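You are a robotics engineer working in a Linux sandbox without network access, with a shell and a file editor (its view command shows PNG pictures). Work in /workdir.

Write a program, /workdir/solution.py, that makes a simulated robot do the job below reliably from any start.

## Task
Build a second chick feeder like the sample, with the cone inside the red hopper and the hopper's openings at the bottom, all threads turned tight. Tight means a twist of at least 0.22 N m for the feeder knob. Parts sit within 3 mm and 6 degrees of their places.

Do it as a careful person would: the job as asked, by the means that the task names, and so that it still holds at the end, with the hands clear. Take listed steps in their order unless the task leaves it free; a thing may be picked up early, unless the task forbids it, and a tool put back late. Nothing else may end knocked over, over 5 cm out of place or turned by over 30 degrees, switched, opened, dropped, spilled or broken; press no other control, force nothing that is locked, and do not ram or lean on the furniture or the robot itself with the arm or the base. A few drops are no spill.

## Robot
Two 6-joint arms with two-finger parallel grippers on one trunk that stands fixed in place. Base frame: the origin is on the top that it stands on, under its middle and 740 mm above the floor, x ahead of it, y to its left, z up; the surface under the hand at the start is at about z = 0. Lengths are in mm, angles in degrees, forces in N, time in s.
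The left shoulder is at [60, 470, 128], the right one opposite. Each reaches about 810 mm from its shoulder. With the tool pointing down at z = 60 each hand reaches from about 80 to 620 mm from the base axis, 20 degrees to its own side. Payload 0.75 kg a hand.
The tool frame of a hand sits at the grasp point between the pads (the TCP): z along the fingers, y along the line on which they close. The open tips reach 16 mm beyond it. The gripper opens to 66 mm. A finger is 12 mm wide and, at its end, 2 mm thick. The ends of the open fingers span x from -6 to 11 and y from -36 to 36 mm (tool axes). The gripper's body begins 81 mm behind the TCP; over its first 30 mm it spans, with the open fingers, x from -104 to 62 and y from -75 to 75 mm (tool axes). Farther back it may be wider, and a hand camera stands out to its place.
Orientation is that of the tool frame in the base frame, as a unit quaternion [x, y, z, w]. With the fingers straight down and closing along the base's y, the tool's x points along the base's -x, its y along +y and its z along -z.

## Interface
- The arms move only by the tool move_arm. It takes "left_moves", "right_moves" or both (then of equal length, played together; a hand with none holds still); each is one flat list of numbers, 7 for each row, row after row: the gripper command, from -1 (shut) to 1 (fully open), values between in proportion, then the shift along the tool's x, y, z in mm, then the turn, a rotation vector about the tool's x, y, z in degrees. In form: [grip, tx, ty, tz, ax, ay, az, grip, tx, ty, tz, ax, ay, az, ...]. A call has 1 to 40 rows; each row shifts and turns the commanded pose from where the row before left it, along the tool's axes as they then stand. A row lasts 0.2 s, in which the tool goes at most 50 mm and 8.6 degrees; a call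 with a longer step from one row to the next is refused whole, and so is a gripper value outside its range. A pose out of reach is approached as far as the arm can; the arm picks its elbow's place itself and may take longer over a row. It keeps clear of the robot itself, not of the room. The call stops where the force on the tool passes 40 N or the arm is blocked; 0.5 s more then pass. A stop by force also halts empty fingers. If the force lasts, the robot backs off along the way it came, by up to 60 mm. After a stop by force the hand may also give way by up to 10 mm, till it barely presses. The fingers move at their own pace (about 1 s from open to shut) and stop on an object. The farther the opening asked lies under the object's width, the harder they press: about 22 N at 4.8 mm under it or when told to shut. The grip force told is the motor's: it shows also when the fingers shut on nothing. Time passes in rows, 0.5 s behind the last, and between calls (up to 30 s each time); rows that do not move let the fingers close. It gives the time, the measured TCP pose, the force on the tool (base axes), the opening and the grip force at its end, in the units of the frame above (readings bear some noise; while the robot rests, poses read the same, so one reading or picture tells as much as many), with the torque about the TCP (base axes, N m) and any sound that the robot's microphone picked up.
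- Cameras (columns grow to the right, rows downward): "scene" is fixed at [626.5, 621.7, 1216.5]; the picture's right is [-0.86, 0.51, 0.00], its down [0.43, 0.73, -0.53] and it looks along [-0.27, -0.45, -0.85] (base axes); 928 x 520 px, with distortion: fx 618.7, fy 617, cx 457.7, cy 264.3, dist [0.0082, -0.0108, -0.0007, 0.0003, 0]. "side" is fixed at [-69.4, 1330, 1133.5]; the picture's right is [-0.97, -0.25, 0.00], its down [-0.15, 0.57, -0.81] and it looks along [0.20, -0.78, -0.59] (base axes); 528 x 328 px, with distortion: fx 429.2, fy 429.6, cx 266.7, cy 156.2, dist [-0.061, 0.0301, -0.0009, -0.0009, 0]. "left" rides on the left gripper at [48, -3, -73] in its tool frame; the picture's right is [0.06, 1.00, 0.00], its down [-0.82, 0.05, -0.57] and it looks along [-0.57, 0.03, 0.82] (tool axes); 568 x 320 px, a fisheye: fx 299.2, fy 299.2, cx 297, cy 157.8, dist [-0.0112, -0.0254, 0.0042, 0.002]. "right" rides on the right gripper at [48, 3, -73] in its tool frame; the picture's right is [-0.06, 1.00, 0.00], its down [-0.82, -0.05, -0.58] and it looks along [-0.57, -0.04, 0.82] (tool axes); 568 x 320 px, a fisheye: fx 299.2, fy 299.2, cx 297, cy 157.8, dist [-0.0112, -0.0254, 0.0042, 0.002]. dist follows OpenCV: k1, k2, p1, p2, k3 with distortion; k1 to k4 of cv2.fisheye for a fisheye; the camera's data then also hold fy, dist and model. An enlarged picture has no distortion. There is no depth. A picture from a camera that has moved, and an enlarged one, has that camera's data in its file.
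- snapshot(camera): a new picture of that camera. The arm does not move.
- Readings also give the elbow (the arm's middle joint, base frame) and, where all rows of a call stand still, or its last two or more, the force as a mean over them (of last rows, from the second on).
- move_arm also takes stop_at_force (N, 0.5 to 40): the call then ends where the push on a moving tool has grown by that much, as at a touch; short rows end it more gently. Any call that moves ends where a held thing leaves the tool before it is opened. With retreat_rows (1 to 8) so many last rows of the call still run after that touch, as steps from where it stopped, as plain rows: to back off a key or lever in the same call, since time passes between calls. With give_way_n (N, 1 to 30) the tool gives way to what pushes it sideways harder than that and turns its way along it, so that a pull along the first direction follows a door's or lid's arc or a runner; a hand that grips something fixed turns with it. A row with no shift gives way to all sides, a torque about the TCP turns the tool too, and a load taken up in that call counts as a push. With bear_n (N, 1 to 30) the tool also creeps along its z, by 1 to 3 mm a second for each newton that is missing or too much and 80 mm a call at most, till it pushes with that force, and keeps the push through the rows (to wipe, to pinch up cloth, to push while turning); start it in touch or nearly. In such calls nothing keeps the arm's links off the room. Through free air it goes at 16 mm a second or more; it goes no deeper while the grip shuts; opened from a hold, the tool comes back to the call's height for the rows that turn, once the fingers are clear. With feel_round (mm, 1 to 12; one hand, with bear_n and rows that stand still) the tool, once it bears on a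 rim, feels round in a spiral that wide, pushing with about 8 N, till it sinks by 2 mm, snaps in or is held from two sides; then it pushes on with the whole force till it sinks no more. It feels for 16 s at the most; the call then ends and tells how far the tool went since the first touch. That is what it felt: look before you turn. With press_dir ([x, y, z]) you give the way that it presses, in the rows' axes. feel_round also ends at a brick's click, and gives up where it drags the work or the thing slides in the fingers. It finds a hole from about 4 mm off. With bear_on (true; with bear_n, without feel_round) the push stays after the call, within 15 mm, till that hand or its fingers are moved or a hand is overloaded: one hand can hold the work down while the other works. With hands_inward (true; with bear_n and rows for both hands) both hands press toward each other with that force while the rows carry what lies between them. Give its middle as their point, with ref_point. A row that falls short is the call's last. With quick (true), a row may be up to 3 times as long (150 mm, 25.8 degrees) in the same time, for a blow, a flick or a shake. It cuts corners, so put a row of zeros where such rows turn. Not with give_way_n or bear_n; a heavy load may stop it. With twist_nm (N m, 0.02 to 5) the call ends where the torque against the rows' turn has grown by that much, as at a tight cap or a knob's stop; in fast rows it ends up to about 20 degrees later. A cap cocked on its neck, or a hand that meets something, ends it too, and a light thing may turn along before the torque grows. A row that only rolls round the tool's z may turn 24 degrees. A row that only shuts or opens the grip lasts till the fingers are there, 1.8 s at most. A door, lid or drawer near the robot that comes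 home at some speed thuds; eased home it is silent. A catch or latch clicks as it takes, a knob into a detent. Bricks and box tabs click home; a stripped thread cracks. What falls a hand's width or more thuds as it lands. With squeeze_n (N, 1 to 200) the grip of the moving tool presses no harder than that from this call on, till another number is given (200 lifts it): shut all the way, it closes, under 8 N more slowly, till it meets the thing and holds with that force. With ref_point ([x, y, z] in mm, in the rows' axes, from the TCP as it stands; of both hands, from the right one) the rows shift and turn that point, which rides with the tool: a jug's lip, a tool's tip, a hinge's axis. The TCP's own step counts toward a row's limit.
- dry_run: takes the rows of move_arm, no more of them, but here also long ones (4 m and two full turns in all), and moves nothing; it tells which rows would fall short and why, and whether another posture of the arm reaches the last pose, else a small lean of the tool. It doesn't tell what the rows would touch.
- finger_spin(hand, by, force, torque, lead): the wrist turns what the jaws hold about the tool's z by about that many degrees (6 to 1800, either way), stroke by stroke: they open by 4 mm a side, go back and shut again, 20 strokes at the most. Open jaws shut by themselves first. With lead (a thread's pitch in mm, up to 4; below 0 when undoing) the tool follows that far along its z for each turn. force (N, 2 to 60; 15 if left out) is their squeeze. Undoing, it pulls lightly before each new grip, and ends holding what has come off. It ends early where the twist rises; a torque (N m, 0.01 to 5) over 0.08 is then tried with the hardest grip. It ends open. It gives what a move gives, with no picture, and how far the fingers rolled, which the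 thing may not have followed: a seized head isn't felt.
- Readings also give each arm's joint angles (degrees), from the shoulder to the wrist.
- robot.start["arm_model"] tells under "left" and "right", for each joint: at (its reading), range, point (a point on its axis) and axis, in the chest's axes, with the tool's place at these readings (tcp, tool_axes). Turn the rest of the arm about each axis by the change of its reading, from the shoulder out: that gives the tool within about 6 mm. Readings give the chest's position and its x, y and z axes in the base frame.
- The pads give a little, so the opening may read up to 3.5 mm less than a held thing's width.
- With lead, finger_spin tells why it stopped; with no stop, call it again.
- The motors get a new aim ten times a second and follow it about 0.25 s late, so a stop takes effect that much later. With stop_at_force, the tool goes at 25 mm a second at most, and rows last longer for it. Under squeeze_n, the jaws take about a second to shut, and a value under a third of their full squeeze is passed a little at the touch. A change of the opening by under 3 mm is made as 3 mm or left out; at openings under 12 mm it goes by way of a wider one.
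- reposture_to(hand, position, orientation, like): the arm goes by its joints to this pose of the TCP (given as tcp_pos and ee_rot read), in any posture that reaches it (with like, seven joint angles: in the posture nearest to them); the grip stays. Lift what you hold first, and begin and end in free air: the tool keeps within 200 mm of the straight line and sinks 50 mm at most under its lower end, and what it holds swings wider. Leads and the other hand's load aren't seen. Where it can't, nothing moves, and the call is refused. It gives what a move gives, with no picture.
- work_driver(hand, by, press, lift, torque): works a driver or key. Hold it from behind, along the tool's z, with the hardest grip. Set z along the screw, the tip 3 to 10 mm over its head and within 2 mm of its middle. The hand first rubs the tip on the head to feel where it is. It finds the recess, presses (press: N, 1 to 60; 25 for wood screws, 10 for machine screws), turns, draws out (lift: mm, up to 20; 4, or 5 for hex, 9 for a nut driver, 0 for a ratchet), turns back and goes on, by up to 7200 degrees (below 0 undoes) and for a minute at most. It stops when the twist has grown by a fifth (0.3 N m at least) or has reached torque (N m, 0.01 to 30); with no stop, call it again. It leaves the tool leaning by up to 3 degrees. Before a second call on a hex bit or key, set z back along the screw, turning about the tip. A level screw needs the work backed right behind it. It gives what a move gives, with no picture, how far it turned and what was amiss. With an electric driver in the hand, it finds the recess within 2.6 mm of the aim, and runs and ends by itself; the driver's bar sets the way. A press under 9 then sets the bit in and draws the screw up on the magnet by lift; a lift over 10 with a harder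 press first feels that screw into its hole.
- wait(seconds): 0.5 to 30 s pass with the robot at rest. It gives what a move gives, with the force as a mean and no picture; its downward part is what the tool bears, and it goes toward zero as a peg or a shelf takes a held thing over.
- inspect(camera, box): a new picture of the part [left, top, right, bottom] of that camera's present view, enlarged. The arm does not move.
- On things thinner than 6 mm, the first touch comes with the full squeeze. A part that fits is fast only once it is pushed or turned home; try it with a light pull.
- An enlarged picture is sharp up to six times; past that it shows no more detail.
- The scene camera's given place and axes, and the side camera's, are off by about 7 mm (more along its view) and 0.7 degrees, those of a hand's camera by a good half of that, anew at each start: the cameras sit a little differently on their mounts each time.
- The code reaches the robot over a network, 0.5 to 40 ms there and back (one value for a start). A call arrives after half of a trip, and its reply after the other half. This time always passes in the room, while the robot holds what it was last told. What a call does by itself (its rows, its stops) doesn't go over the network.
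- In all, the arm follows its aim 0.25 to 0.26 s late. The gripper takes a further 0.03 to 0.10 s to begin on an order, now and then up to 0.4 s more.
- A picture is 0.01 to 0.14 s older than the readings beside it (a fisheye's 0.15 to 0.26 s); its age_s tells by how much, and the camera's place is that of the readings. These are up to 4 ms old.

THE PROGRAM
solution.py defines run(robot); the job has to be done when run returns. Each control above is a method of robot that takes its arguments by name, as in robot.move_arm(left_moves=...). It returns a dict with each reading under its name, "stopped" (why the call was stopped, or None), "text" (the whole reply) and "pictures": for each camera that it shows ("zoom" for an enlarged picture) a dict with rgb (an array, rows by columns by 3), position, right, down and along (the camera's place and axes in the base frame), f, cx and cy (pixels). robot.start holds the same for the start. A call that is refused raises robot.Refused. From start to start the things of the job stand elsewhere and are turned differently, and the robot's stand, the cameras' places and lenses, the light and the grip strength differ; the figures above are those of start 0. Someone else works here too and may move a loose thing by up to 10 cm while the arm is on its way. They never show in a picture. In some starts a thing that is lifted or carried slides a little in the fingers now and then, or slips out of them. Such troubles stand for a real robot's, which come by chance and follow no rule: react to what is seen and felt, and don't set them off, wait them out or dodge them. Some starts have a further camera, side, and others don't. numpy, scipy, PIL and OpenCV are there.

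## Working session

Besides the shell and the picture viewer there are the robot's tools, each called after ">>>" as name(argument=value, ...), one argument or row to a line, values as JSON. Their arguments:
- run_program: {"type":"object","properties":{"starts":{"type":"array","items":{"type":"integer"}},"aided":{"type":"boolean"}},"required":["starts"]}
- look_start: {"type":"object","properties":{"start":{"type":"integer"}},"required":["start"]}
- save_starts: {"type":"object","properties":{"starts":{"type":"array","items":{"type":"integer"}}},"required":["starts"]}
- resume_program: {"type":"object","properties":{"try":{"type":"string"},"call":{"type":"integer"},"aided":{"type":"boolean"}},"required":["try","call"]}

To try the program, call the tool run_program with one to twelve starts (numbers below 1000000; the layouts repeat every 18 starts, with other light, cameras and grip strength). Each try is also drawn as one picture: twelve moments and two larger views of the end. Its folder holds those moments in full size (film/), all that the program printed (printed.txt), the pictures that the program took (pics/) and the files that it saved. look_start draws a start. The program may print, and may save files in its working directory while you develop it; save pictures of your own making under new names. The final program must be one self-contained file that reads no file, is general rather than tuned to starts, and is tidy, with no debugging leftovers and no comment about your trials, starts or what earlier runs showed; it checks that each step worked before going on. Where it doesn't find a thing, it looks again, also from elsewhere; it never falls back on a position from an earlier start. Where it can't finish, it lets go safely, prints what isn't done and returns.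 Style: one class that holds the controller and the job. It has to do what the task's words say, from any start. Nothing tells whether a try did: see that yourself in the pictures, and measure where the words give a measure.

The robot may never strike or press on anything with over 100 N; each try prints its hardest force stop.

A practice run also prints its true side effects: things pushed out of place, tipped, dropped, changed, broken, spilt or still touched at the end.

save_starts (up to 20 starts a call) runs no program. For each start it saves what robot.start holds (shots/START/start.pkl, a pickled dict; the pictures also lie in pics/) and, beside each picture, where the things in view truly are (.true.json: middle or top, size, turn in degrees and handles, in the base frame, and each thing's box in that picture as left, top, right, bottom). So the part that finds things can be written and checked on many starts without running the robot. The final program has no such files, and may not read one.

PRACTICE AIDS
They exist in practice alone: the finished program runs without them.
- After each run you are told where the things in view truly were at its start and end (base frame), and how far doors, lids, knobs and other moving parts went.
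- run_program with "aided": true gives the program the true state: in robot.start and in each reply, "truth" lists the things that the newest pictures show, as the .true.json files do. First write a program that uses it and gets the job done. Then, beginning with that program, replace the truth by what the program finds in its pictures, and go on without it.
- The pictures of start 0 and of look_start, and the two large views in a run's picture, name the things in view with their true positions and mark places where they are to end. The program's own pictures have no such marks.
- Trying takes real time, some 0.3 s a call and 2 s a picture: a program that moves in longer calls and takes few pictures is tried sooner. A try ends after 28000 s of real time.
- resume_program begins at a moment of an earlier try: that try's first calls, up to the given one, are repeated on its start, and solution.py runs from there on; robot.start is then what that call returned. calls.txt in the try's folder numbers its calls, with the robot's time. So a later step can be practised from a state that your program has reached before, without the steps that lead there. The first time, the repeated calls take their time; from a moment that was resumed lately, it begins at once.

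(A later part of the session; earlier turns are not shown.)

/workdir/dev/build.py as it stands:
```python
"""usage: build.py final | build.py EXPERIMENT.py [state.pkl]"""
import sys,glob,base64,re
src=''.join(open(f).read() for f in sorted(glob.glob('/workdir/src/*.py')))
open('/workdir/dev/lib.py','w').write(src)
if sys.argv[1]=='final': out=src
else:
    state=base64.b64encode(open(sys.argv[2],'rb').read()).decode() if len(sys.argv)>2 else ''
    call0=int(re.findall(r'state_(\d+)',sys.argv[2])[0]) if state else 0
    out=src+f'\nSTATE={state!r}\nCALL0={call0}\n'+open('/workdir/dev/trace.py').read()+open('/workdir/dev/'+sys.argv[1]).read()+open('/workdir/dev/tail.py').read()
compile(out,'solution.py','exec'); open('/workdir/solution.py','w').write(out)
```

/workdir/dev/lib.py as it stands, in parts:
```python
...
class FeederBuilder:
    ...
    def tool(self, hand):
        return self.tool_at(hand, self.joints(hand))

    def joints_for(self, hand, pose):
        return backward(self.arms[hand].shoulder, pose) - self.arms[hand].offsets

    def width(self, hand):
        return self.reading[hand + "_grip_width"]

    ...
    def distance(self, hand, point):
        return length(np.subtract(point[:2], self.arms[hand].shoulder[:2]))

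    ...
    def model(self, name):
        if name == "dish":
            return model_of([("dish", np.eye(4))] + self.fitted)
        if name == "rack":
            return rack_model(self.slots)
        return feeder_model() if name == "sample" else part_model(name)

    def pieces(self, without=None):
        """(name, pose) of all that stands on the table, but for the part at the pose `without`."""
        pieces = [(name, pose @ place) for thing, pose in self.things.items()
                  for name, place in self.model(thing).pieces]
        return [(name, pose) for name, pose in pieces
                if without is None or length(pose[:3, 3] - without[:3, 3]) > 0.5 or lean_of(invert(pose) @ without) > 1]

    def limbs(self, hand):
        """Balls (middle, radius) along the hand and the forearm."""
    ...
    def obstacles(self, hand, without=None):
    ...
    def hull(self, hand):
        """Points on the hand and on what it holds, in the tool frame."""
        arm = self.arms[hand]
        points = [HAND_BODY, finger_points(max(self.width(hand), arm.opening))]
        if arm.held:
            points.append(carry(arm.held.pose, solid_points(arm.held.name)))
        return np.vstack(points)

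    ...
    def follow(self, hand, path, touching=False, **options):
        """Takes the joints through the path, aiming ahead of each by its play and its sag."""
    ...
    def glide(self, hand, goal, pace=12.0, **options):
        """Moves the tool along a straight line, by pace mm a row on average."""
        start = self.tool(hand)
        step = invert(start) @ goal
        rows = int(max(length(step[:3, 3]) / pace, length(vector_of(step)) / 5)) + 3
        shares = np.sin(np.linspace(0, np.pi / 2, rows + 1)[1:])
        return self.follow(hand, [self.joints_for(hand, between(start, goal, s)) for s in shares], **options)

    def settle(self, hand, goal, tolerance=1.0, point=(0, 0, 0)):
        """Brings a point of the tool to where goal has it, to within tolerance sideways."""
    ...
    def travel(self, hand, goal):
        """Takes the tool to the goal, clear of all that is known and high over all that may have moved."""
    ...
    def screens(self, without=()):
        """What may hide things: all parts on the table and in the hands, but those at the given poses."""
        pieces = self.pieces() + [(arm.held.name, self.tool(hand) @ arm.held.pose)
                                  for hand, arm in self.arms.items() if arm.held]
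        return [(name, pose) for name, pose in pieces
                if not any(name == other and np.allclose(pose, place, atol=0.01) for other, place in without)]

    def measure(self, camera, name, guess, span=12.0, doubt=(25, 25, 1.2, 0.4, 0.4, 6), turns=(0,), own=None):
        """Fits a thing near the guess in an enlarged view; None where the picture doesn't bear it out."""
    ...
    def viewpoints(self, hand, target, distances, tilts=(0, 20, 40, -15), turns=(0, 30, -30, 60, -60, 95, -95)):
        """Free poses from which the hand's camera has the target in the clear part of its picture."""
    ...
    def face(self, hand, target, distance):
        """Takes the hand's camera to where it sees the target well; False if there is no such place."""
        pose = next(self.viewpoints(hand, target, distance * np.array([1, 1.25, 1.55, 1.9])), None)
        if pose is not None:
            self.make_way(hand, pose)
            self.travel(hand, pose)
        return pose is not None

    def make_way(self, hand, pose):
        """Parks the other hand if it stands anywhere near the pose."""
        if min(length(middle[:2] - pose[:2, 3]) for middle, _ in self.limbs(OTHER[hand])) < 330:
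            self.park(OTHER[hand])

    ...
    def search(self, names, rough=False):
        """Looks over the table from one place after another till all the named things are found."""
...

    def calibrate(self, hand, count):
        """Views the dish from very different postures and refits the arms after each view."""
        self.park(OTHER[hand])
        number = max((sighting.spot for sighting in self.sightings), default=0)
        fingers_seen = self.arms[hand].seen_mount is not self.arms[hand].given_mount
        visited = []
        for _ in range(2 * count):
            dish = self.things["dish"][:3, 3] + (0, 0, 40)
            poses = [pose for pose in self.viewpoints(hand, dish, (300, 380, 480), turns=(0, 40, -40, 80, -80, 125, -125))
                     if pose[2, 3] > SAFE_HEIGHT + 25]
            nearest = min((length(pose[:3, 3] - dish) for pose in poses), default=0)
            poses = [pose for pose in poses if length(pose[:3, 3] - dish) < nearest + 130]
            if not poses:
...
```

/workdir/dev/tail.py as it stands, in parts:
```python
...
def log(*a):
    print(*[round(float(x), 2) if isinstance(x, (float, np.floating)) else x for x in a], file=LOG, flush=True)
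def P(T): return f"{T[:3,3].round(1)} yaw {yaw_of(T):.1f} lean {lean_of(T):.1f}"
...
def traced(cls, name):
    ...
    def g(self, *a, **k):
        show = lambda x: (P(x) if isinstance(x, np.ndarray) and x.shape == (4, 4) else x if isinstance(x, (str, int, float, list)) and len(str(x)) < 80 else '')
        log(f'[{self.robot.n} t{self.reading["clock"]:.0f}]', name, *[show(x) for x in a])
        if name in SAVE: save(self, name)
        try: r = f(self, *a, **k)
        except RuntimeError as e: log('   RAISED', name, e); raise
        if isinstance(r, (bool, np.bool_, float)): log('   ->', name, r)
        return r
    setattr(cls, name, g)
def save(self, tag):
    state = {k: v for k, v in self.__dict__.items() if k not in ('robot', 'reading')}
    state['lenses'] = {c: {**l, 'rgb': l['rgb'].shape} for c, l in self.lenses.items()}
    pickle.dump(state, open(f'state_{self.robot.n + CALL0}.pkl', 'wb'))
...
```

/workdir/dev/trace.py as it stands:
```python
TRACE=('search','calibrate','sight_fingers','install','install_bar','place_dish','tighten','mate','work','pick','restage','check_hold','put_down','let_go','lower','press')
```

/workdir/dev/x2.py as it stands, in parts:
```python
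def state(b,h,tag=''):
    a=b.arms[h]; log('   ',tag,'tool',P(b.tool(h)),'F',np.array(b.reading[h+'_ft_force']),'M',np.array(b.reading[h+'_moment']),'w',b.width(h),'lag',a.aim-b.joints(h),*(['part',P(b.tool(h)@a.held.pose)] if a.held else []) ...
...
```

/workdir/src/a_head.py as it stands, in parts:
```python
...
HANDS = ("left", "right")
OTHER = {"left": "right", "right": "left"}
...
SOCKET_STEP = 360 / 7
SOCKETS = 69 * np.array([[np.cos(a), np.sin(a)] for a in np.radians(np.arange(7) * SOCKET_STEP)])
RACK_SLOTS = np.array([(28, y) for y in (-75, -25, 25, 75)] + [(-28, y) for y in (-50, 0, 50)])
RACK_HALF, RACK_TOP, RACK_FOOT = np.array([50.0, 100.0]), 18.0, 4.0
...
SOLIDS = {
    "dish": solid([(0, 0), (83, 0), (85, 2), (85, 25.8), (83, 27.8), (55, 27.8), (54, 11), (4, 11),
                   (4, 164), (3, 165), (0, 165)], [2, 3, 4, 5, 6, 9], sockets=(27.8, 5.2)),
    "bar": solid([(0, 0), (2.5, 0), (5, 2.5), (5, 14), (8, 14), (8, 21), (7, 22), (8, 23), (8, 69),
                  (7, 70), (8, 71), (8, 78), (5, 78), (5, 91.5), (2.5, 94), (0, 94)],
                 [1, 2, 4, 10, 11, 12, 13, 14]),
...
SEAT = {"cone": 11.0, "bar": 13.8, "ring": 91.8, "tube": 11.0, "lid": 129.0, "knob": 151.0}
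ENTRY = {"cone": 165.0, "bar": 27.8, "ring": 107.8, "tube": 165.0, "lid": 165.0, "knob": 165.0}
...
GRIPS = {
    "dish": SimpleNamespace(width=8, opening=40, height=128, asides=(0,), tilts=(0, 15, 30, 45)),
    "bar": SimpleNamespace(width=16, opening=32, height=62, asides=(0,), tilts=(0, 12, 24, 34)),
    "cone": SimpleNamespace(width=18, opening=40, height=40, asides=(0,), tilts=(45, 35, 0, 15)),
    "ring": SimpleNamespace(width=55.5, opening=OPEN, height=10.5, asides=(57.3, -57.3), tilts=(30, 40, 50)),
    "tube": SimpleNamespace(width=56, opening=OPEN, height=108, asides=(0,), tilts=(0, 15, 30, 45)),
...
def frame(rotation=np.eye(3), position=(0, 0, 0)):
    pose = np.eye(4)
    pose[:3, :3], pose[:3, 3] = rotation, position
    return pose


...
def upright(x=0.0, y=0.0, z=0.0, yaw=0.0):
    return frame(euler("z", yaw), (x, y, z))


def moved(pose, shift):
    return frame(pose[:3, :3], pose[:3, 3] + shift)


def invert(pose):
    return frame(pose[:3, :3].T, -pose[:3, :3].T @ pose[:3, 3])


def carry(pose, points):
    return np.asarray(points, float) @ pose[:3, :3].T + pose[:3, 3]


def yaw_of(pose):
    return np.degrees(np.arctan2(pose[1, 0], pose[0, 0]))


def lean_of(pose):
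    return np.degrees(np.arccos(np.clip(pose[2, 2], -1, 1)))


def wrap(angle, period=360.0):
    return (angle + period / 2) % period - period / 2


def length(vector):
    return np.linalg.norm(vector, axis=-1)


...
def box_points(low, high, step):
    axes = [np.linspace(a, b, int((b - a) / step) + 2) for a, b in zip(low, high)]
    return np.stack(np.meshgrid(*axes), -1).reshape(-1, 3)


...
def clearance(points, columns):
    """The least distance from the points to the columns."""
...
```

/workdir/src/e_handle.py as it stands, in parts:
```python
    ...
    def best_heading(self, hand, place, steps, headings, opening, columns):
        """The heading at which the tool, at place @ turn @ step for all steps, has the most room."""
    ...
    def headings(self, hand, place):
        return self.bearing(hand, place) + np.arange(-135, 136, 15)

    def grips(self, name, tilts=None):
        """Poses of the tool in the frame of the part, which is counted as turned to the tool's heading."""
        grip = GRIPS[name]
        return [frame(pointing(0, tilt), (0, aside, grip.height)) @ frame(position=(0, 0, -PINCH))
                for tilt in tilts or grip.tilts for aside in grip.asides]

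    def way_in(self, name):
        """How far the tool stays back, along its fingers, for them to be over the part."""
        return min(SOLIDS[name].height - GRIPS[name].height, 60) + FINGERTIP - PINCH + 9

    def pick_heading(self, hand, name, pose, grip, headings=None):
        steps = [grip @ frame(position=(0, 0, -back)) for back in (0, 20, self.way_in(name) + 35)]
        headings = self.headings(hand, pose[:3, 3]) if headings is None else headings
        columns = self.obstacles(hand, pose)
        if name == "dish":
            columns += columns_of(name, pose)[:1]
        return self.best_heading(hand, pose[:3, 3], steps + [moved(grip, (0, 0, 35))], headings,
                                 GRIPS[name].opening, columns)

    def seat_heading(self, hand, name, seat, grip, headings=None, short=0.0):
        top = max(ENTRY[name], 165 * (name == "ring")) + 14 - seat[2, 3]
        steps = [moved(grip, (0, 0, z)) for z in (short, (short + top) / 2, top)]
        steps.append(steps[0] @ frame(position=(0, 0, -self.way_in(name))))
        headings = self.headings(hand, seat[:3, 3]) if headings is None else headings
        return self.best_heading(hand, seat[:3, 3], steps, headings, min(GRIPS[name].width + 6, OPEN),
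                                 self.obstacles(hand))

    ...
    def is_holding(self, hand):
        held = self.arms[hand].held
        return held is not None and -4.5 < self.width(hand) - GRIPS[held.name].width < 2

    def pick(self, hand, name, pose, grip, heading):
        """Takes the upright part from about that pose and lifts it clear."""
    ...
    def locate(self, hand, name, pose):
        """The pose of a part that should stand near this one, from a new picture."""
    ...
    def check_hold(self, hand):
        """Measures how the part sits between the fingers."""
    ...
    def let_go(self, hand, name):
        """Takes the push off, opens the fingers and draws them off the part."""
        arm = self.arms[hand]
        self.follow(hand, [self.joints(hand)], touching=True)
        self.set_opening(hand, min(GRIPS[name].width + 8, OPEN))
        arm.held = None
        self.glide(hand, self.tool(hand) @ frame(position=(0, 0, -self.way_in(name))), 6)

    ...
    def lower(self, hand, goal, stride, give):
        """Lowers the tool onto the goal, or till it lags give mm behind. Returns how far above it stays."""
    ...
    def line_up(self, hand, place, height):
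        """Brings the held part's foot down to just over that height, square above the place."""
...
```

```bash
cd /workdir; cat > dev/ed.py <<'E'
import os; os.chdir('/workdir')
def sub(f,a,b):
    f='src/'+[x for x in os.listdir('src') if x.startswith(f)][0]
    s=open(f).read(); assert s.count(a)==1,(f,s.count(a),a); open(f,'w').write(s.replace(a,b))
E
python3 - <<'E'
import sys; sys.path.insert(0,'/workdir/dev')
from ed import sub
sub('a','(5, 14), (8, 14), (8, 21), (7, 22), (8, 23), (8, 69),','(5, 16), (8, 16), (8, 23), (7, 24), (8, 25), (8, 69),')
sub('a','"bar": 13.8, "ring": 91.8,','"bar": 12.0, "ring": 90.0,')
sub('a','"bar": 27.8, "ring": 107.8, "tube": 165.0,','"bar": 28.0, "ring": 106.0, "tube": 102.0,')
sub('a','18.0, 4.0','20.0, 4.0')
sub('a','SAFE_HEIGHT = 200.0','SAFE_HEIGHT, ROD_TOP = 200.0, 165.0')
sub('e','''max(ENTRY[name], 165 * (name == "ring")) + 14''','''(ENTRY[name] if name == "bar" else ROD_TOP) + 14''')
sub('e','''    def lower(self, hand, goal, stride, give):
        """Lowers the tool onto the goal, or till it lags give mm behind. Returns how far above it stays."""
        aim = self.tool(hand)[2, 3] - goal[2, 3]
        while True:
            heights = np.linspace(aim, aim - stride, max(3, int(stride / 3)) + 1)[1:]
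            aim = heights[-1]
            unhindered = self.follow(hand, [self.joints_for(hand, moved(goal, (0, 0, z))) for z in heights], True)
            gap = self.tool(hand)[2, 3] - goal[2, 3]
            if gap < 0.5 or gap - aim > give or not unhindered:
                return gap
''','''    def lower(self, hand, goal, stride=3.0, push=6.0, beyond=0.0):
        """Lowers the tool to `beyond` under the goal, or till it pushes. Returns how far over it it stays."""
        aim = self.tool(hand)[2, 3] - goal[2, 3]
        free = self.reading[hand + "_ft_force"][2]
        while True:
            heights = np.linspace(aim, aim - stride, max(3, int(stride / 2.5)) + 1)[1:]
            aim = heights[-1]
            unhindered = self.follow(hand, [self.joints_for(hand, moved(goal, (0, 0, z))) for z in heights], True)
            gap = self.tool(hand)[2, 3] - goal[2, 3]
            pushing = self.reading[hand + "_ft_force"][2] - free > push and gap - aim > 2
            if gap < 0.5 - beyond or pushing or gap - aim > 2 * push or not unhindered:
                return gap
''')
sub('d','''    def face(self, hand, target, distance):''','''    def face(self, hand, target, distance, alone=True):''')
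sub('d','''        pose = next(self.viewpoints(hand, target, distance * np.array([1, 1.25, 1.55, 1.9])), None)
        if pose is not None:
            self.make_way(hand, pose)
            self.travel(hand, pose)''','''        if alone:
            self.make_way(hand, target)
        pose = next(self.viewpoints(hand, target, distance * np.array([1, 1.25, 1.55, 1.9])), None)
        if pose is not None:
            self.travel(hand, pose)''')
sub('d','''    def make_way(self, hand, pose):
        """Parks the other hand if it stands anywhere near the pose."""
        if min(length(middle[:2] - pose[:2, 3]) for''','''    def make_way(self, hand, place):
        """Parks the other hand if it stands anywhere near the place."""
        if min(length(middle[:2] - place[:2]) for''')
sub('e','self.make_way(hand, pose)','self.make_way(hand, pose[:3, 3])')
sub('e','''        self.glide(hand, moved(self.tool(hand), (0, 0, 32)), 4)''','''        self.glide(hand, moved(self.tool(hand), (0, 0, 6 if name == "dish" else 32)), 4)''')
sub('c','''        columns += [(x, y, r, z - r, z + r) for (x, y, z), r in self.limbs(OTHER[hand])]
''','''        if both_arms:
            columns += [(x, y, r, z - r, z + r) for (x, y, z), r in self.limbs(OTHER[hand])]
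''')
sub('c','def obstacles(self, hand, without=None):','def obstacles(self, hand, without=None, both_arms=False):')
sub('c','self.hull(hand), self.obstacles(hand), self.tool(hand)','self.hull(hand), self.obstacles(hand, both_arms=True), self.tool(hand)')
sub('d','self.hull(hand), self.obstacles(hand), self.screens()','self.hull(hand), self.obstacles(hand, both_arms=True), self.screens()')
E
cat >> src/e_handle.py <<'E'
    def put_down(self, hand, spot, heading):
        """Stands the held part on the table."""
        held = self.arms[hand].held
        place = upright(*spot, 0, heading)
        goal = place @ invert(held.pose)
        if held.name == "dish":
            self.glide(hand, moved(goal, (0, 0, 7)), 6)
        else:
            self.travel(hand, moved(goal, (0, 0, 30)))
            self.check_hold(hand)
            goal = place @ invert(held.pose)
            self.glide(hand, moved(goal, (0, 0, 8)), 5)
        if not self.is_holding(hand):
            raise RuntimeError(f"the {held.name} has slipped out of the fingers")
        self.settle(hand, moved(goal, (0, 0, 6)), 1.5)
        self.lower(hand, goal, 2.5, 4, 3)
        self.let_go(hand, held.name)
        self.things[held.name] = place

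E
cat > src/z_job.py <<'E'
    # ---- making room and bringing things within reach

    def free_spots(self, radius, without):
        """Spots on the table where something that wide has room, with how much room it has."""
        spots = box_points((120, -480, 0), (440, 480, 0), 10)[::2, :2]
        x, y, size = np.array(self.obstacles(HANDS[0], without)).T[:3]
        return spots, (np.hypot(spots[:, :1] - x, spots[:, 1:] - y) - size).min(1) - radius

    def awkwardness(self, spot):
        """How far a dish at this spot lies beyond the arms' easy reach."""
        away = {hand: self.distance(hand, spot) for hand in HANDS}
        limits = [min(away.values()) - 500, 190 - length(spot)]
        for name, limit in (("rack", 510), ("ring", 600)):
            if name in self.things:
                limits.append(away[min(HANDS, key=lambda hand: self.distance(hand, self.things[name][:3, 3]))] - limit)
        return np.maximum(limits, 0).sum()

    def place_dish(self):
        """Carries the dish, just off the table, to where the arms can work on it, if it isn't there."""
        dish = self.things["dish"]
        here = dish[:2, 3]
        if self.awkwardness(here) < 45:
            return
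        spots, room = self.free_spots(85, dish)
        columns = self.obstacles(HANDS[0], dish)
        costs = [self.awkwardness(spot) + 0.05 * length(spot - here) + max(0, 35 - gap) for spot, gap in zip(spots, room)]
        wanted = min(clearance(np.array([[*here, 10]]), columns) - 1, 85 + 10)
        for index in np.argsort(costs):
            spot = spots[index]
            if costs[index] > self.awkwardness(here) - 15:
                return
            if room[index] < 10 or clearance(np.linspace((*here, 10), (*spot, 10), 30), columns) < wanted:
                continue
            for grip in self.grips("dish"):
                for hand in HANDS:
                    start = self.pick_heading(hand, "dish", dish, grip)
                    if start.room < 6:
                        continue
                    heading = start.heading + self.bearing(hand, spot) - self.bearing(hand, here)
                    steps = [grip, grip @ frame(position=(0, 0, -self.way_in("dish")))]
                    if self.best_heading(hand, (*spot, 0), steps, [heading], 40, columns).room >= 6:
                        self.pick(hand, "dish", dish, grip, start.heading)
                        self.put_down(hand, spot, heading)
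                        self.things["dish"] = upright(*spot, 0, yaw_of(dish) + heading - start.heading)
                        self.sightings[-1].ended = True
                        for each in (hand, OTHER[hand]):
                            self.calibrate(each, 4)
                        return

    def restage(self, name, seat):
        """Stands a part that no hand can both take and fit where one can."""
        pose, radius = self.things[name], SOLIDS[name].radius
        worker = min(HANDS, key=lambda hand: self.distance(hand, seat[:3, 3]))
        spots, room = self.free_spots(radius, pose)
        costs = [max(0, self.distance(worker, spot) - 470) + 0.1 * length(spot - pose[:2, 3]) + 2 * max(0, 55 - gap)
                 for spot, gap in zip(spots, room)]
        tilts = GRIPS[name].tilts if name == "ring" else (0, 15, 30, 45)
        takes = [(hand, grip, self.pick_heading(hand, name, pose, grip))
                 for grip in self.grips(name, tilts) for hand in HANDS]
        for index in np.argsort(costs)[:120:4]:
            place = upright(*spots[index])
            if room[index] < 15 or length(place[:2, 3] - pose[:2, 3]) < 30:
                continue
            for hand, grip, take in takes:
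                leave = take.room > 3 and self.pick_heading(hand, name, place, grip, without=pose)
                if leave and leave.room > 10:
                    self.pick(hand, name, pose, grip, take.heading)
                    self.put_down(hand, spots[index], leave.heading + self.twist(name, pose, take.heading))
                    return
        raise RuntimeError(f"the {name} is out of reach")

    # ---- the job

    def twist(self, name, pose, heading):
        """The turn of a held part's own frame against the tool's heading."""
        return yaw_of(pose) - heading if name == "ring" else 0.0

    def seat_headings(self, hand, name, twist):
        if name != "ring":
            return None
        dish = self.things["dish"]
        bearing = self.bearing(hand, dish[:3, 3])
        return bearing + wrap(yaw_of(dish) - twist + SOCKET_STEP * np.arange(7) - bearing)

    def next_seat(self, name):
        """Where on the dish the part belongs; bars fill the holes from the far side on."""
        if name != "bar":
            return upright(z=SEAT[name])
        taken = [place[:2, 3] for part, place in self.fitted if part == "bar"]
        free = [socket for socket in SOCKETS if all(length(socket - other) > 1 for other in taken)]
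        hand = min(HANDS, key=lambda hand: self.distance(hand, self.things["rack"][:3, 3]))
        socket = max(free, key=lambda socket: self.distance(hand, carry(self.things["dish"], (*socket, 0))))
        return upright(*socket, SEAT[name])

    def plan(self, name, seat):
        """The best hand, grip and part to fit at the seat, or None."""
        if name == "bar":
            poses = [self.things["rack"] @ upright(*slot, RACK_FOOT) for slot in self.slots]
        else:
            poses = [self.things[name]]
        best = None
        for rank, grip in enumerate(self.grips(name)):
            for hand in HANDS:
                pose = min(poses, key=lambda pose: self.distance(hand, pose[:3, 3]))
                take = self.pick_heading(hand, name, pose, grip)
                if take.room < 3:
                    continue
                twist = self.twist(name, pose, take.heading)
                for short in (0, 10, 20, 30, 40) if name == "cone" else (0,):
                    fit_in = self.seat_heading(hand, name, seat, grip, self.seat_headings(hand, name, twist), short)
                    merit = take.merit + fit_in.merit - rank / len(GRIPS[name].asides) * 2.5 - short / 5
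                    if fit_in.room > (-2 if name == "ring" else 3) and (best is None or merit > best.merit):
                        best = SimpleNamespace(merit=merit, hand=hand, pose=pose, grip=grip, short=short,
                                               heading=take.heading, twist=twist)
        return best

    def watch(self, hand):
        """Has the other hand's camera measure the dish and the held part against each other."""
        held, observer = self.arms[hand].held, OTHER[hand]
        dish = self.measure(observer, "dish", self.things["dish"])
        guess = self.tool(hand) @ held.pose
        part = dish and self.measure(observer, held.name, guess, 8, (6, 6, 6, 4, 4, 4), own=guess)
        if not part:
            return False
        self.things["dish"], held.pose = dish.pose, invert(self.tool(hand)) @ part.pose
        return True

    def mate(self, hand, local, plan):
        """Sets the held part onto its seat."""
        held = self.arms[hand].held
        name, seat = held.name, self.things["dish"] @ local
        choice = self.seat_heading(hand, name, seat, plan.grip, self.seat_headings(hand, name, plan.twist), plan.short)
        turn = choice.heading + plan.twist - yaw_of(seat)

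        def place():
            seat = self.things["dish"] @ local
            return upright(*seat[:3, 3], yaw_of(seat) + turn)

        def over(height, aside=0):
            return moved(place(), (0, 0, height - local[2, 3])) @ frame(position=(0, aside, 0)) @ invert(held.pose)

        self.make_way(hand, seat[:3, 3])
        if name == "bar":
            self.travel(hand, over(ENTRY[name] + 20))
        else:
            asides = [0] if name == "ring" else np.array([1, -1]) * (SOLIDS[name].radius + 28)
            self.travel(hand, max((over(ROD_TOP + 15, aside) for aside in asides),
                                  key=lambda pose: self.joints_for(hand, pose)[2]))
        self.check_hold(hand)
        if name == "ring":
            if not self.face(OTHER[hand], seat[:3, 3], 300, alone=False) or not self.watch(hand):
                raise RuntimeError("the ring and the bars can't be seen together")
        else:
            self.locate(hand, "dish", self.things["dish"])
        if name != "bar":
            self.glide(hand, over(ROD_TOP + 13), 8)
            self.settle(hand, over(ROD_TOP + 12), 1.5, held.pose[:3, 3])
        if name == "ring":
            self.glide(hand, over(ENTRY[name] + 14), 4)
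            self.watch(hand)
        self.line_up(hand, place(), ENTRY[name])
        goal = over(local[2, 3] + plan.short)
        if name == "knob":
            return self.lower(hand, goal, 2, 4)
        gap = self.lower(hand, over(ENTRY[name] - 7), 2.5)
        if gap < 2 and ENTRY[name] - local[2, 3] - plan.short > 25:
            gap = self.lower(hand, moved(goal, (0, 0, 12)), 8)
        if gap < 2:
            gap = self.lower(hand, goal, 3, 6, 0 if plan.short else 4)
        if gap > 3:
            raise RuntimeError(f"the {name} didn't go home")
        return gap

    def install(self, name):
        if not self.fitted:
            self.place_dish()
        local = self.next_seat(name)
        plan = self.plan(name, self.things["dish"] @ local)
        if plan is None and name != "bar":
            self.restage(name, self.things["dish"] @ local)
            plan = self.plan(name, self.things["dish"] @ local)
        if plan is None:
            raise RuntimeError(f"no hand can fit the {name}")
        self.pick(plan.hand, name, plan.pose, plan.grip, plan.heading)
        self.mate(plan.hand, local, plan)
        if name == "knob":
            return
        self.let_go(plan.hand, name)
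        self.fitted.append((name, local))

    def survey(self):
        self.slots = list(RACK_SLOTS)
        self.search(["dish"], rough=True)
        for hand in sorted(HANDS, key=lambda hand: self.distance(hand, self.things["dish"][:3, 3])):
            self.calibrate(hand, 8)
        self.search(["sample", "ring", "rack", "tube", "lid", "cone", "knob"])

    def build(self):
        self.survey()
        for name in ["cone"] + ["bar"] * 7 + ["ring", "tube", "lid", "knob"]:
            self.install(name)


def run(robot):
    FeederBuilder(robot).build()
E
python3 - <<'E'
import sys; sys.path.insert(0,'/workdir/dev')
from ed import sub
sub('e','''    def pick_heading(self, hand, name, pose, grip, headings=None):''','''    def pick_heading(self, hand, name, pose, grip, without=None):''')
sub('e','''        headings = self.headings(hand, pose[:3, 3]) if headings is None else headings
        columns = self.obstacles(hand, pose)
''','''        headings = self.headings(hand, pose[:3, 3])
        columns = self.obstacles(hand, pose if without is None else without)
''')
sub('c','''        pieces = [(name, pose @ place) for thing, pose in self.things.items()
                  for name, place in self.model(thing).pieces]
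        return [(name, pose) for name, pose in pieces
                if without is None or length(pose[:3, 3] - without[:3, 3]) > 0.5 or lean_of(invert(pose) @ without) > 1]
''','''        pieces = [(name, pose @ place) for thing, pose in self.things.items() if pose is not without
                  for name, place in self.model(thing).pieces]
        return [(name, pose) for name, pose in pieces if without is None or not np.allclose(pose, without)]
''')
sub('d','''        number = max((sighting.spot for sighting in self.sightings), default=0)
''','''        number = max((sighting.spot for sighting in self.sightings), default=0) + new_spot
''')
sub('d','def calibrate(self, hand, count):','def calibrate(self, hand, count, new_spot=False):')
sub('z','''                        self.sightings[-1].ended = True
                        for each in (hand, OTHER[hand]):
                            self.calibrate(each, 4)
''','''                        self.calibrate(hand, 4, new_spot=True)
                        self.calibrate(OTHER[hand], 4)
''')
s=open('dev/tail.py').read()
s=s.replace('''        if isinstance(r, (bool, np.bool_, float)): log('   ->', name, r)''','''        if name in ('lower', 'line_up', 'pick'): state(self, a[0], f'-> {r if r is None else round(r,1)}')
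        elif name == 'plan' and r: log('   ->', r.hand, 'tilt', 180 - lean_of(r.grip), 'aside', r.grip[1, 3], 'short', r.short, 'merit', r.merit, 'head', r.heading)
        elif isinstance(r, (bool, np.bool_, float)) and not (r is True or r is np.True_): log('   ->', name, r)''')
s=s.replace('def save(self, tag):','''def state(b, h, tag=''):
    a = b.arms[h]; log('   ', tag, 'tool', b.tool(h)[:3, 3].round(1), 'F', np.array(b.reading[h + '_ft_force']), 'w', b.width(h), *(['part', P(b.tool(h) @ a.held.pose)] if a.held else []))
def save(self, tag):''')
s=s.replace("(P(x) if isinstance","(x[:3,3].round(0) if isinstance")
open('dev/tail.py','w').write(s)
E
echo "TRACE=('search','calibrate','install','tighten','mate','plan','pick','restage','put_down','lower','press','line_up','recover','verify')" > dev/trace.py
cat > dev/x3.py <<'E'
def experiment(b):
    b.build(); h=[h for h in HANDS if b.arms[h].held][0]; save(b,'x')
E
cat > dev/L <<'E'
#!/bin/bash
# L RUN [from-pattern] [lines]
f=$(ls -d /workdir/runs/$1*|head -1)/log.txt
sed -n "/${2:-.}/,\$p" $f | grep -v '^  File\|^    [a-z~^ ]*[\^~]' | sed 's/  */ /g; s/\[ /[/g; s/ \]/]/g' | cut -c1-170 | head -${3:-80}
E
chmod +x dev/L; python3 dev/build.py x3.py
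```

```text
(no output)
```

>>> run_program(
  starts=[32,18],
  aided=true,
)

```text
start 32: the program ran to its end; ended at 314 s after 175 calls; force stops 0; side effects: newfeeder bar5 is still touched; picture: runs/013_start32/film.png
truly, at the start (base frame, mm): feeder dish middle [217.0, 8.0, 83.0], turned -17.0 degrees; guard bar middle [313.0, 425.0, 51.0], turned -90.0 degrees; guard bar middle [313.0, 375.0, 51.0], turned -90.0 degrees; guard bar middle [313.0, 325.0, 51.0], turned -90.0 degrees; guard bar middle [313.0, 275.0, 51.0], turned -90.0 degrees; guard bar middle [257.0, 400.0, 51.0], turned -90.0 degrees; guard bar middle [257.0, 350.0, 51.0], turned -90.0 degrees; guard bar middle [257.0, 300.0, 51.0], turned -90.0 degrees; spreader cone middle [427.0, 229.0, 24.0], turned -145.0 degrees; guard ring middle [466.0, -274.0, 6.0], turned 72.0 degrees; hopper tube middle [436.0, 404.0, 63.0], turned 108.0 degrees; hopper lid middle [227.0, -180.0, 12.0], turned 116.0 degrees; feeder knob middle [456.0, -46.0, 16.0], turned -166.0 degrees; sample sign middle [610.0, 10.0, 30.0], turned -94.0 degrees; sample feeder middle [620.0, 240.0, 91.0], turned -80.0 degrees
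truly, at the end (base frame, mm): feeder dish middle [218.0, 7.0, 83.0], turned -17.0 degrees; guard bar middle [313.0, 425.0, 51.0], turned -90.0 degrees; guard bar middle [313.0, 375.0, 51.0], turned -90.0 degrees; guard bar middle [313.0, 325.0, 51.0], turned -90.0 degrees; guard bar middle [313.0, 275.0, 51.0], turned -90.0 degrees; guard bar middle [243.0, -56.0, 59.0], turned -136.0 degrees; guard bar middle [180.0, -49.0, 81.0], turned -120.0 degrees; guard bar middle [257.0, 300.0, 51.0], turned -90.0 degrees; spreader cone middle [219.0, 7.0, 34.0], turned 130.0 degrees; guard ring middle [466.0, -274.0, 6.0], turned 72.0 degrees; hopper tube middle [436.0, 404.0, 63.0], turned 108.0 degrees; hopper lid middle [227.0, -180.0, 12.0], turned 116.0 degrees; feeder knob middle [456.0, -46.0, 16.0], turned -166.0 degrees; sample sign middle [610.0, 10.0, 30.0], turned -94.0 degrees
^^^^^^^^^^^^^^^^
  File "solution.py", line 1414, in g
    try: r = f(self, *a, **k)
             ~^^^^^^^^^^^^^^^
  File "solution.py", line 1318, in mate
    self.locate(hand, "dish", self.things["dish"])
    ~~~~~~~~~~~^^^^^^^^^^^^^^^^^^^^^^^^^^^^^^^^^^^
  File "solution.py", line 1098, in locate
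    raise RuntimeError(f"the {name} isn't where it was")
RuntimeError: the dish isn't where it was

start 18: the program ran to its end; ended at 338 s after 185 calls; force stops 0; side effects: newfeeder bar3 is still touched; picture: runs/013_start18/film.png
truly, at the start (base frame, mm): feeder dish middle [454.0, -128.0, 83.0], turned 85.0 degrees; guard bar middle [313.0, 325.0, 51.0], turned -90.0 degrees; guard bar middle [313.0, 275.0, 51.0], turned -90.0 degrees; guard bar middle [313.0, 225.0, 51.0], turned -90.0 degrees; guard bar middle [313.0, 175.0, 51.0], turned -90.0 degrees; guard bar middle [257.0, 300.0, 51.0], turned -90.0 degrees; guard bar middle [257.0, 250.0, 51.0], turned -90.0 degrees; guard bar middle [257.0, 200.0, 51.0], turned -90.0 degrees; spreader cone middle [406.0, 189.0, 24.0], turned -44.0 degrees; guard ring middle [194.0, -271.0, 6.0], turned 143.0 degrees; hopper tube middle [482.0, 387.0, 63.0], turned -151.0 degrees; hopper lid middle [227.0, -59.0, 12.0], turned -122.0 degrees; feeder knob middle [360.0, -393.0, 16.0], turned -58.0 degrees; sample feeder middle [620.0, 140.0, 91.0], turned -80.0 degrees; sample sign middle [610.0, -90.0, 30.0], turned -94.0 degrees
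truly, at the end (base frame, mm): feeder dish middle [310.0, 35.0, 83.0], turned 108.0 degrees; guard bar middle [313.0, 325.0, 51.0], turned -90.0 degrees; guard bar middle [313.0, 275.0, 51.0], turned -90.0 degrees; guard bar middle [313.0, 225.0, 51.0], turned -90.0 degrees; guard bar middle [349.0, -23.0, 95.0], turned -102.0 degrees; guard bar middle [257.0, 300.0, 51.0], turned -90.0 degrees; guard bar middle [257.0, 250.0, 51.0], turned -90.0 degrees; guard bar middle [257.0, 200.0, 51.0], turned -90.0 degrees; spreader cone middle [310.0, 34.0, 34.0], turned 27.0 degrees; guard ring middle [194.0, -271.0, 6.0], turned 143.0 degrees; hopper tube middle [482.0, 387.0, 63.0], turned -151.0 degrees; hopper lid middle [227.0, -59.0, 12.0], turned -122.0 degrees; feeder knob middle [360.0, -393.0, 16.0], turned -58.0 degrees; sample sign middle [610.0, -90.0, 30.0], turned -94.0 degrees; sample feeder middle [620.0, 140.0, 91.0], turned -80.0 degrees
^^^^^^^^^^^^^^^^
  File "solution.py", line 1414, in g
    try: r = f(self, *a, **k)
             ~^^^^^^^^^^^^^^^
  File "solution.py", line 1318, in mate
    self.locate(hand, "dish", self.things["dish"])
    ~~~~~~~~~~~^^^^^^^^^^^^^^^^^^^^^^^^^^^^^^^^^^^
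  File "solution.py", line 1098, in locate
    raise RuntimeError(f"the {name} isn't where it was")
RuntimeError: the dish isn't where it was
```

```bash
cd /workdir && ls runs | tail -8 && wc -l src/*.py && cat src/a_head.py
```

```text
010_start19
010_start31
010_start33
011_start22
011_start33
012_start32
013_start18
013_start32
  210 src/a_head.py
  342 src/b_vision.py
  213 src/c_motion.py
  239 src/d_look.py
  161 src/e_handle.py
  204 src/z_job.py
 1369 total
"""Builds a chick feeder: cone, guard bars, guard ring, hopper tube, lid and knob onto the dish.

Lengths are in mm and angles in degrees. A pose is a 4 x 4 matrix. A part's frame sits at the
middle of its foot, with z along its axis.
"""
from types import SimpleNamespace

import cv2
import numpy as np
from scipy.optimize import least_squares
from scipy.spatial.transform import Rotation

HANDS = ("left", "right")
OTHER = {"left": "right", "right": "left"}
INWARD = {"left": -1, "right": 1}

# Arm. Joints: azimuth, rise of the upper arm, bend of the elbow, and three of the wrist.
UPPER_ARM, FOREARM, WRIST_TO_TCP = 306.0, 300.0, 200.0
WRIST_TO_TOOL = np.array([[0.0, 0, 1], [0, 1, 0], [-1, 0, 0]])
JOINT_LOW = np.array([-150, 12, 14, -110, 18, -168])
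JOINT_HIGH = np.array([150, 150, 160, 110, 122, 168])
JOINT_PLAY = np.array([0.12, 0.75, 0.45, 0.08, 0.18, 0.2])
OPEN, FINGERTIP = 66.0, 16.0
SAFE_HEIGHT, ROD_TOP = 200.0, 165.0

# Parts. A profile lists (radius, height) from the foot over the outside to the top; rims are the
# profile's corners that show as edges, and sockets give the height and radius of the bars' holes.
SOCKET_STEP = 360 / 7
SOCKETS = 69 * np.array([[np.cos(a), np.sin(a)] for a in np.radians(np.arange(7) * SOCKET_STEP)])
RACK_SLOTS = np.array([(28, y) for y in (-75, -25, 25, 75)] + [(-28, y) for y in (-50, 0, 50)])
RACK_HALF, RACK_TOP, RACK_FOOT = np.array([50.0, 100.0]), 20.0, 4.0


def solid(profile, rims, colour="wood", sockets=None):
    profile = np.array(profile, float)
    return SimpleNamespace(profile=profile, rims=rims, colour=colour, sockets=sockets,
                           radius=profile[:, 0].max(), height=profile[:, 1].max())


SOLIDS = {
    "dish": solid([(0, 0), (83, 0), (85, 2), (85, 25.8), (83, 27.8), (55, 27.8), (54, 11), (4, 11),
                   (4, 164), (3, 165), (0, 165)], [2, 3, 4, 5, 6, 9], sockets=(27.8, 5.2)),
    "bar": solid([(0, 0), (2.5, 0), (5, 2.5), (5, 16), (8, 16), (8, 23), (7, 24), (8, 25), (8, 69),
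                  (7, 70), (8, 71), (8, 78), (5, 78), (5, 91.5), (2.5, 94), (0, 94)],
                 [1, 2, 4, 10, 11, 12, 13, 14]),
    "cone": solid([(4.5, 0), (23, 0), (23, 5), (9, 30), (9, 47), (8, 48), (4.5, 48), (4.5, 0)],
                  [1, 4, 5, 6]),
    "ring": solid([(29.5, 0), (83.7, 0), (85, 1.3), (85, 10.4), (83.7, 11.7), (31, 11.7),
                   (29.5, 10.2), (29.5, 0)], [0, 2, 3, 4, 5, 6], sockets=(11.7, 5.9)),
    "tube": solid([(24.8, 0), (28, 0), (28, 125), (24.8, 125), (24.8, 0)], [2, 3], "red"),
    "lid": solid([(4.5, 0), (23, 0), (23, 7), (29, 7), (29, 17), (9, 23), (4.5, 23), (4.5, 0)],
                 [3, 4, 6]),
    "knob": solid([(0, 0), (12, 0), (12, 3), (17, 9.5), (17, 24), (12, 31), (0, 31)], [3, 4, 5],
                  "brown"),
    "slot": solid([(0, 0), (9, 0), (9, RACK_TOP - 0.5), (0, RACK_TOP - 0.5)], None),
}
SEAT = {"cone": 11.0, "bar": 12.0, "ring": 90.0, "tube": 11.0, "lid": 129.0, "knob": 151.0}
ENTRY = {"cone": 165.0, "bar": 28.0, "ring": 106.0, "tube": 102.0, "lid": 165.0, "knob": 165.0}

# How each part is taken: its width between the fingers, their opening on the way in, the height of
# the pinch over the part's foot, its offsets from the axis, and the tool's tilts, best first.
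PINCH = 9.0
GRIPS = {
    "dish": SimpleNamespace(width=8, opening=40, height=128, asides=(0,), tilts=(0, 15, 30, 45)),
    "bar": SimpleNamespace(width=16, opening=32, height=62, asides=(0,), tilts=(0, 12, 24, 34)),
    "cone": SimpleNamespace(width=18, opening=40, height=40, asides=(0,), tilts=(45, 35, 0, 15)),
    "ring": SimpleNamespace(width=55.5, opening=OPEN, height=10.5, asides=(57.3, -57.3), tilts=(30, 40, 50)),
    "tube": SimpleNamespace(width=56, opening=OPEN, height=108, asides=(0,), tilts=(0, 15, 30, 45)),
    "lid": SimpleNamespace(width=58, opening=OPEN, height=13, asides=(0,), tilts=(0, 15, 30, 45)),
    "knob": SimpleNamespace(width=34, opening=54, height=17, asides=(0,), tilts=(0,)),
}


# ---------------------------------------------------------------------------------- geometry

def frame(rotation=np.eye(3), position=(0, 0, 0)):
    pose = np.eye(4)
    pose[:3, :3], pose[:3, 3] = rotation, position
    return pose


def euler(axes, angles):
    return Rotation.from_euler(axes, angles, degrees=True).as_matrix()


def rotation_of(vector):
    return Rotation.from_rotvec(vector, degrees=True).as_matrix()


def vector_of(rotation):
    return Rotation.from_matrix(rotation[:3, :3]).as_rotvec(degrees=True)


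def upright(x=0.0, y=0.0, z=0.0, yaw=0.0):
    return frame(euler("z", yaw), (x, y, z))


def moved(pose, shift):
    return frame(pose[:3, :3], pose[:3, 3] + shift)


def invert(pose):
    return frame(pose[:3, :3].T, -pose[:3, :3].T @ pose[:3, 3])


def carry(pose, points):
    return np.asarray(points, float) @ pose[:3, :3].T + pose[:3, 3]


def yaw_of(pose):
    return np.degrees(np.arctan2(pose[1, 0], pose[0, 0]))


def lean_of(pose):
    return np.degrees(np.arccos(np.clip(pose[2, 2], -1, 1)))


def wrap(angle, period=360.0):
    return (angle + period / 2) % period - period / 2


def length(vector):
    return np.linalg.norm(vector, axis=-1)


def pointing(yaw, tilt):
    """Tool axes: the fingers point down, swung by tilt toward the heading yaw, and close level."""
    return euler("ZY", [yaw, -tilt]) @ np.diag([-1.0, 1, -1])


def between(start, goal, share):
    turn = vector_of(start[:3, :3].T @ goal[:3, :3])
    return frame(start[:3, :3] @ rotation_of(turn * share),
                 start[:3, 3] + share * (goal[:3, 3] - start[:3, 3]))


def forward(shoulder, joints):
    azimuth, rise, bend = joints[:3]
    forearm = euler("ZY", [azimuth, bend - rise])
    tool = forearm @ euler("XYX", joints[3:]) @ WRIST_TO_TOOL
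    wrist = shoulder + UPPER_ARM * euler("ZY", [azimuth, -rise])[:, 0] + FOREARM * forearm[:, 0]
    return frame(tool, wrist + WRIST_TO_TCP * tool[:, 2])


def backward(shoulder, pose):
    x, y, z = pose[:3, 3] - WRIST_TO_TCP * pose[:3, 2] - shoulder
    cosine = (x * x + y * y + z * z - UPPER_ARM**2 - FOREARM**2) / (2 * UPPER_ARM * FOREARM)
    bend = np.arccos(np.clip(cosine, -1, 1))
    rise = (np.arctan2(z, np.hypot(x, y))
            + np.arctan2(FOREARM * np.sin(bend), UPPER_ARM + FOREARM * np.cos(bend)))
    arm = np.degrees([np.arctan2(y, x), rise, bend])
    wrist = euler("ZY", [arm[0], arm[2] - arm[1]]).T @ pose[:3, :3] @ WRIST_TO_TOOL.T
    return np.r_[arm, Rotation.from_matrix(wrist).as_euler("XYX", degrees=True)]


def box_points(low, high, step):
    axes = [np.linspace(a, b, int((b - a) / step) + 2) for a, b in zip(low, high)]
    return np.stack(np.meshgrid(*axes), -1).reshape(-1, 3)


HAND_BODY = np.vstack([box_points((-36, -75, -115), (34, 75, -81), 14),
                       box_points((-34, -34, -225), (34, 34, -130), 24),
                       box_points((36, -12, -86), (62, 12, -62), 12),
                       box_points((-104, -26, -165), (-50, 26, -97), 18)])


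def finger_points(opening):
    """Points on the surface of both fingers, in the tool frame."""
    points = []
    for up in (0, 5, 10, 16, 22, 29, 36, 43, 50, 58, 68, 80, 92):
        ahead, behind = min(5 + 0.37 * up, 29), 5 + 0.2 * up if up < 48 else 30
        for x in np.linspace(-ahead, behind, 3 + up // 16):
            for y in (0.1 * min(up, 60), min(1.5 + 0.44 * up, 29)):
                points += [(x, side * (opening / 2 + y), FINGERTIP - up) for side in (1, -1)]
    return np.array(points)


def solid_points(name):
    """Points on the surface of a part, in its own frame."""
    profile = SOLIDS[name].profile
    rings = np.vstack([np.linspace(a, b, int(length(b - a) / 15) + 1, endpoint=False)
                       for a, b in zip(profile[:-1], profile[1:])])
    points = []
    for radius, z in rings:
        angles = np.linspace(0, 2 * np.pi, int(radius / 2) + 4, endpoint=False)
        points.append(np.c_[radius * np.cos(angles), radius * np.sin(angles), z + 0 * angles])
    return np.vstack(points)


def columns_of(name, pose):
    """Upright cylinders (x, y, radius, bottom, top) that enclose a thing."""
    part, (x, y, z) = SOLIDS[name], pose[:3, 3]
    if lean_of(pose) > 12:
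        centres = carry(pose, [(0, 0, h) for h in np.linspace(0, part.height, 6)])
        return [(a, b, part.radius, c - part.radius, c + part.radius) for a, b, c in centres]
    steps = {"dish": [(85, 0, 28), (4, 28, 165)], "bar": [(8, 0, 78), (5, 78, 94)],
             "cone": [(23, 0, 14), (18, 14, 23), (13, 23, 30), (9, 30, 48)]}
    return [(x, y, radius, z + low, z + high)
            for radius, low, high in steps.get(name, [(part.radius, 0, part.height)])]


def clearance(points, columns):
    """The least distance from the points to the columns."""
    x, y, radius, bottom, top = np.array(columns).T
    aside = np.hypot(points[:, :1] - x, points[:, 1:2] - y) - radius
    above = np.maximum(points[:, 2:] - top, bottom - points[:, 2:])
    outside = np.hypot(np.maximum(aside, 0), np.maximum(above, 0))
    return np.where(outside > 0, outside, np.maximum(aside, above)).min()
```

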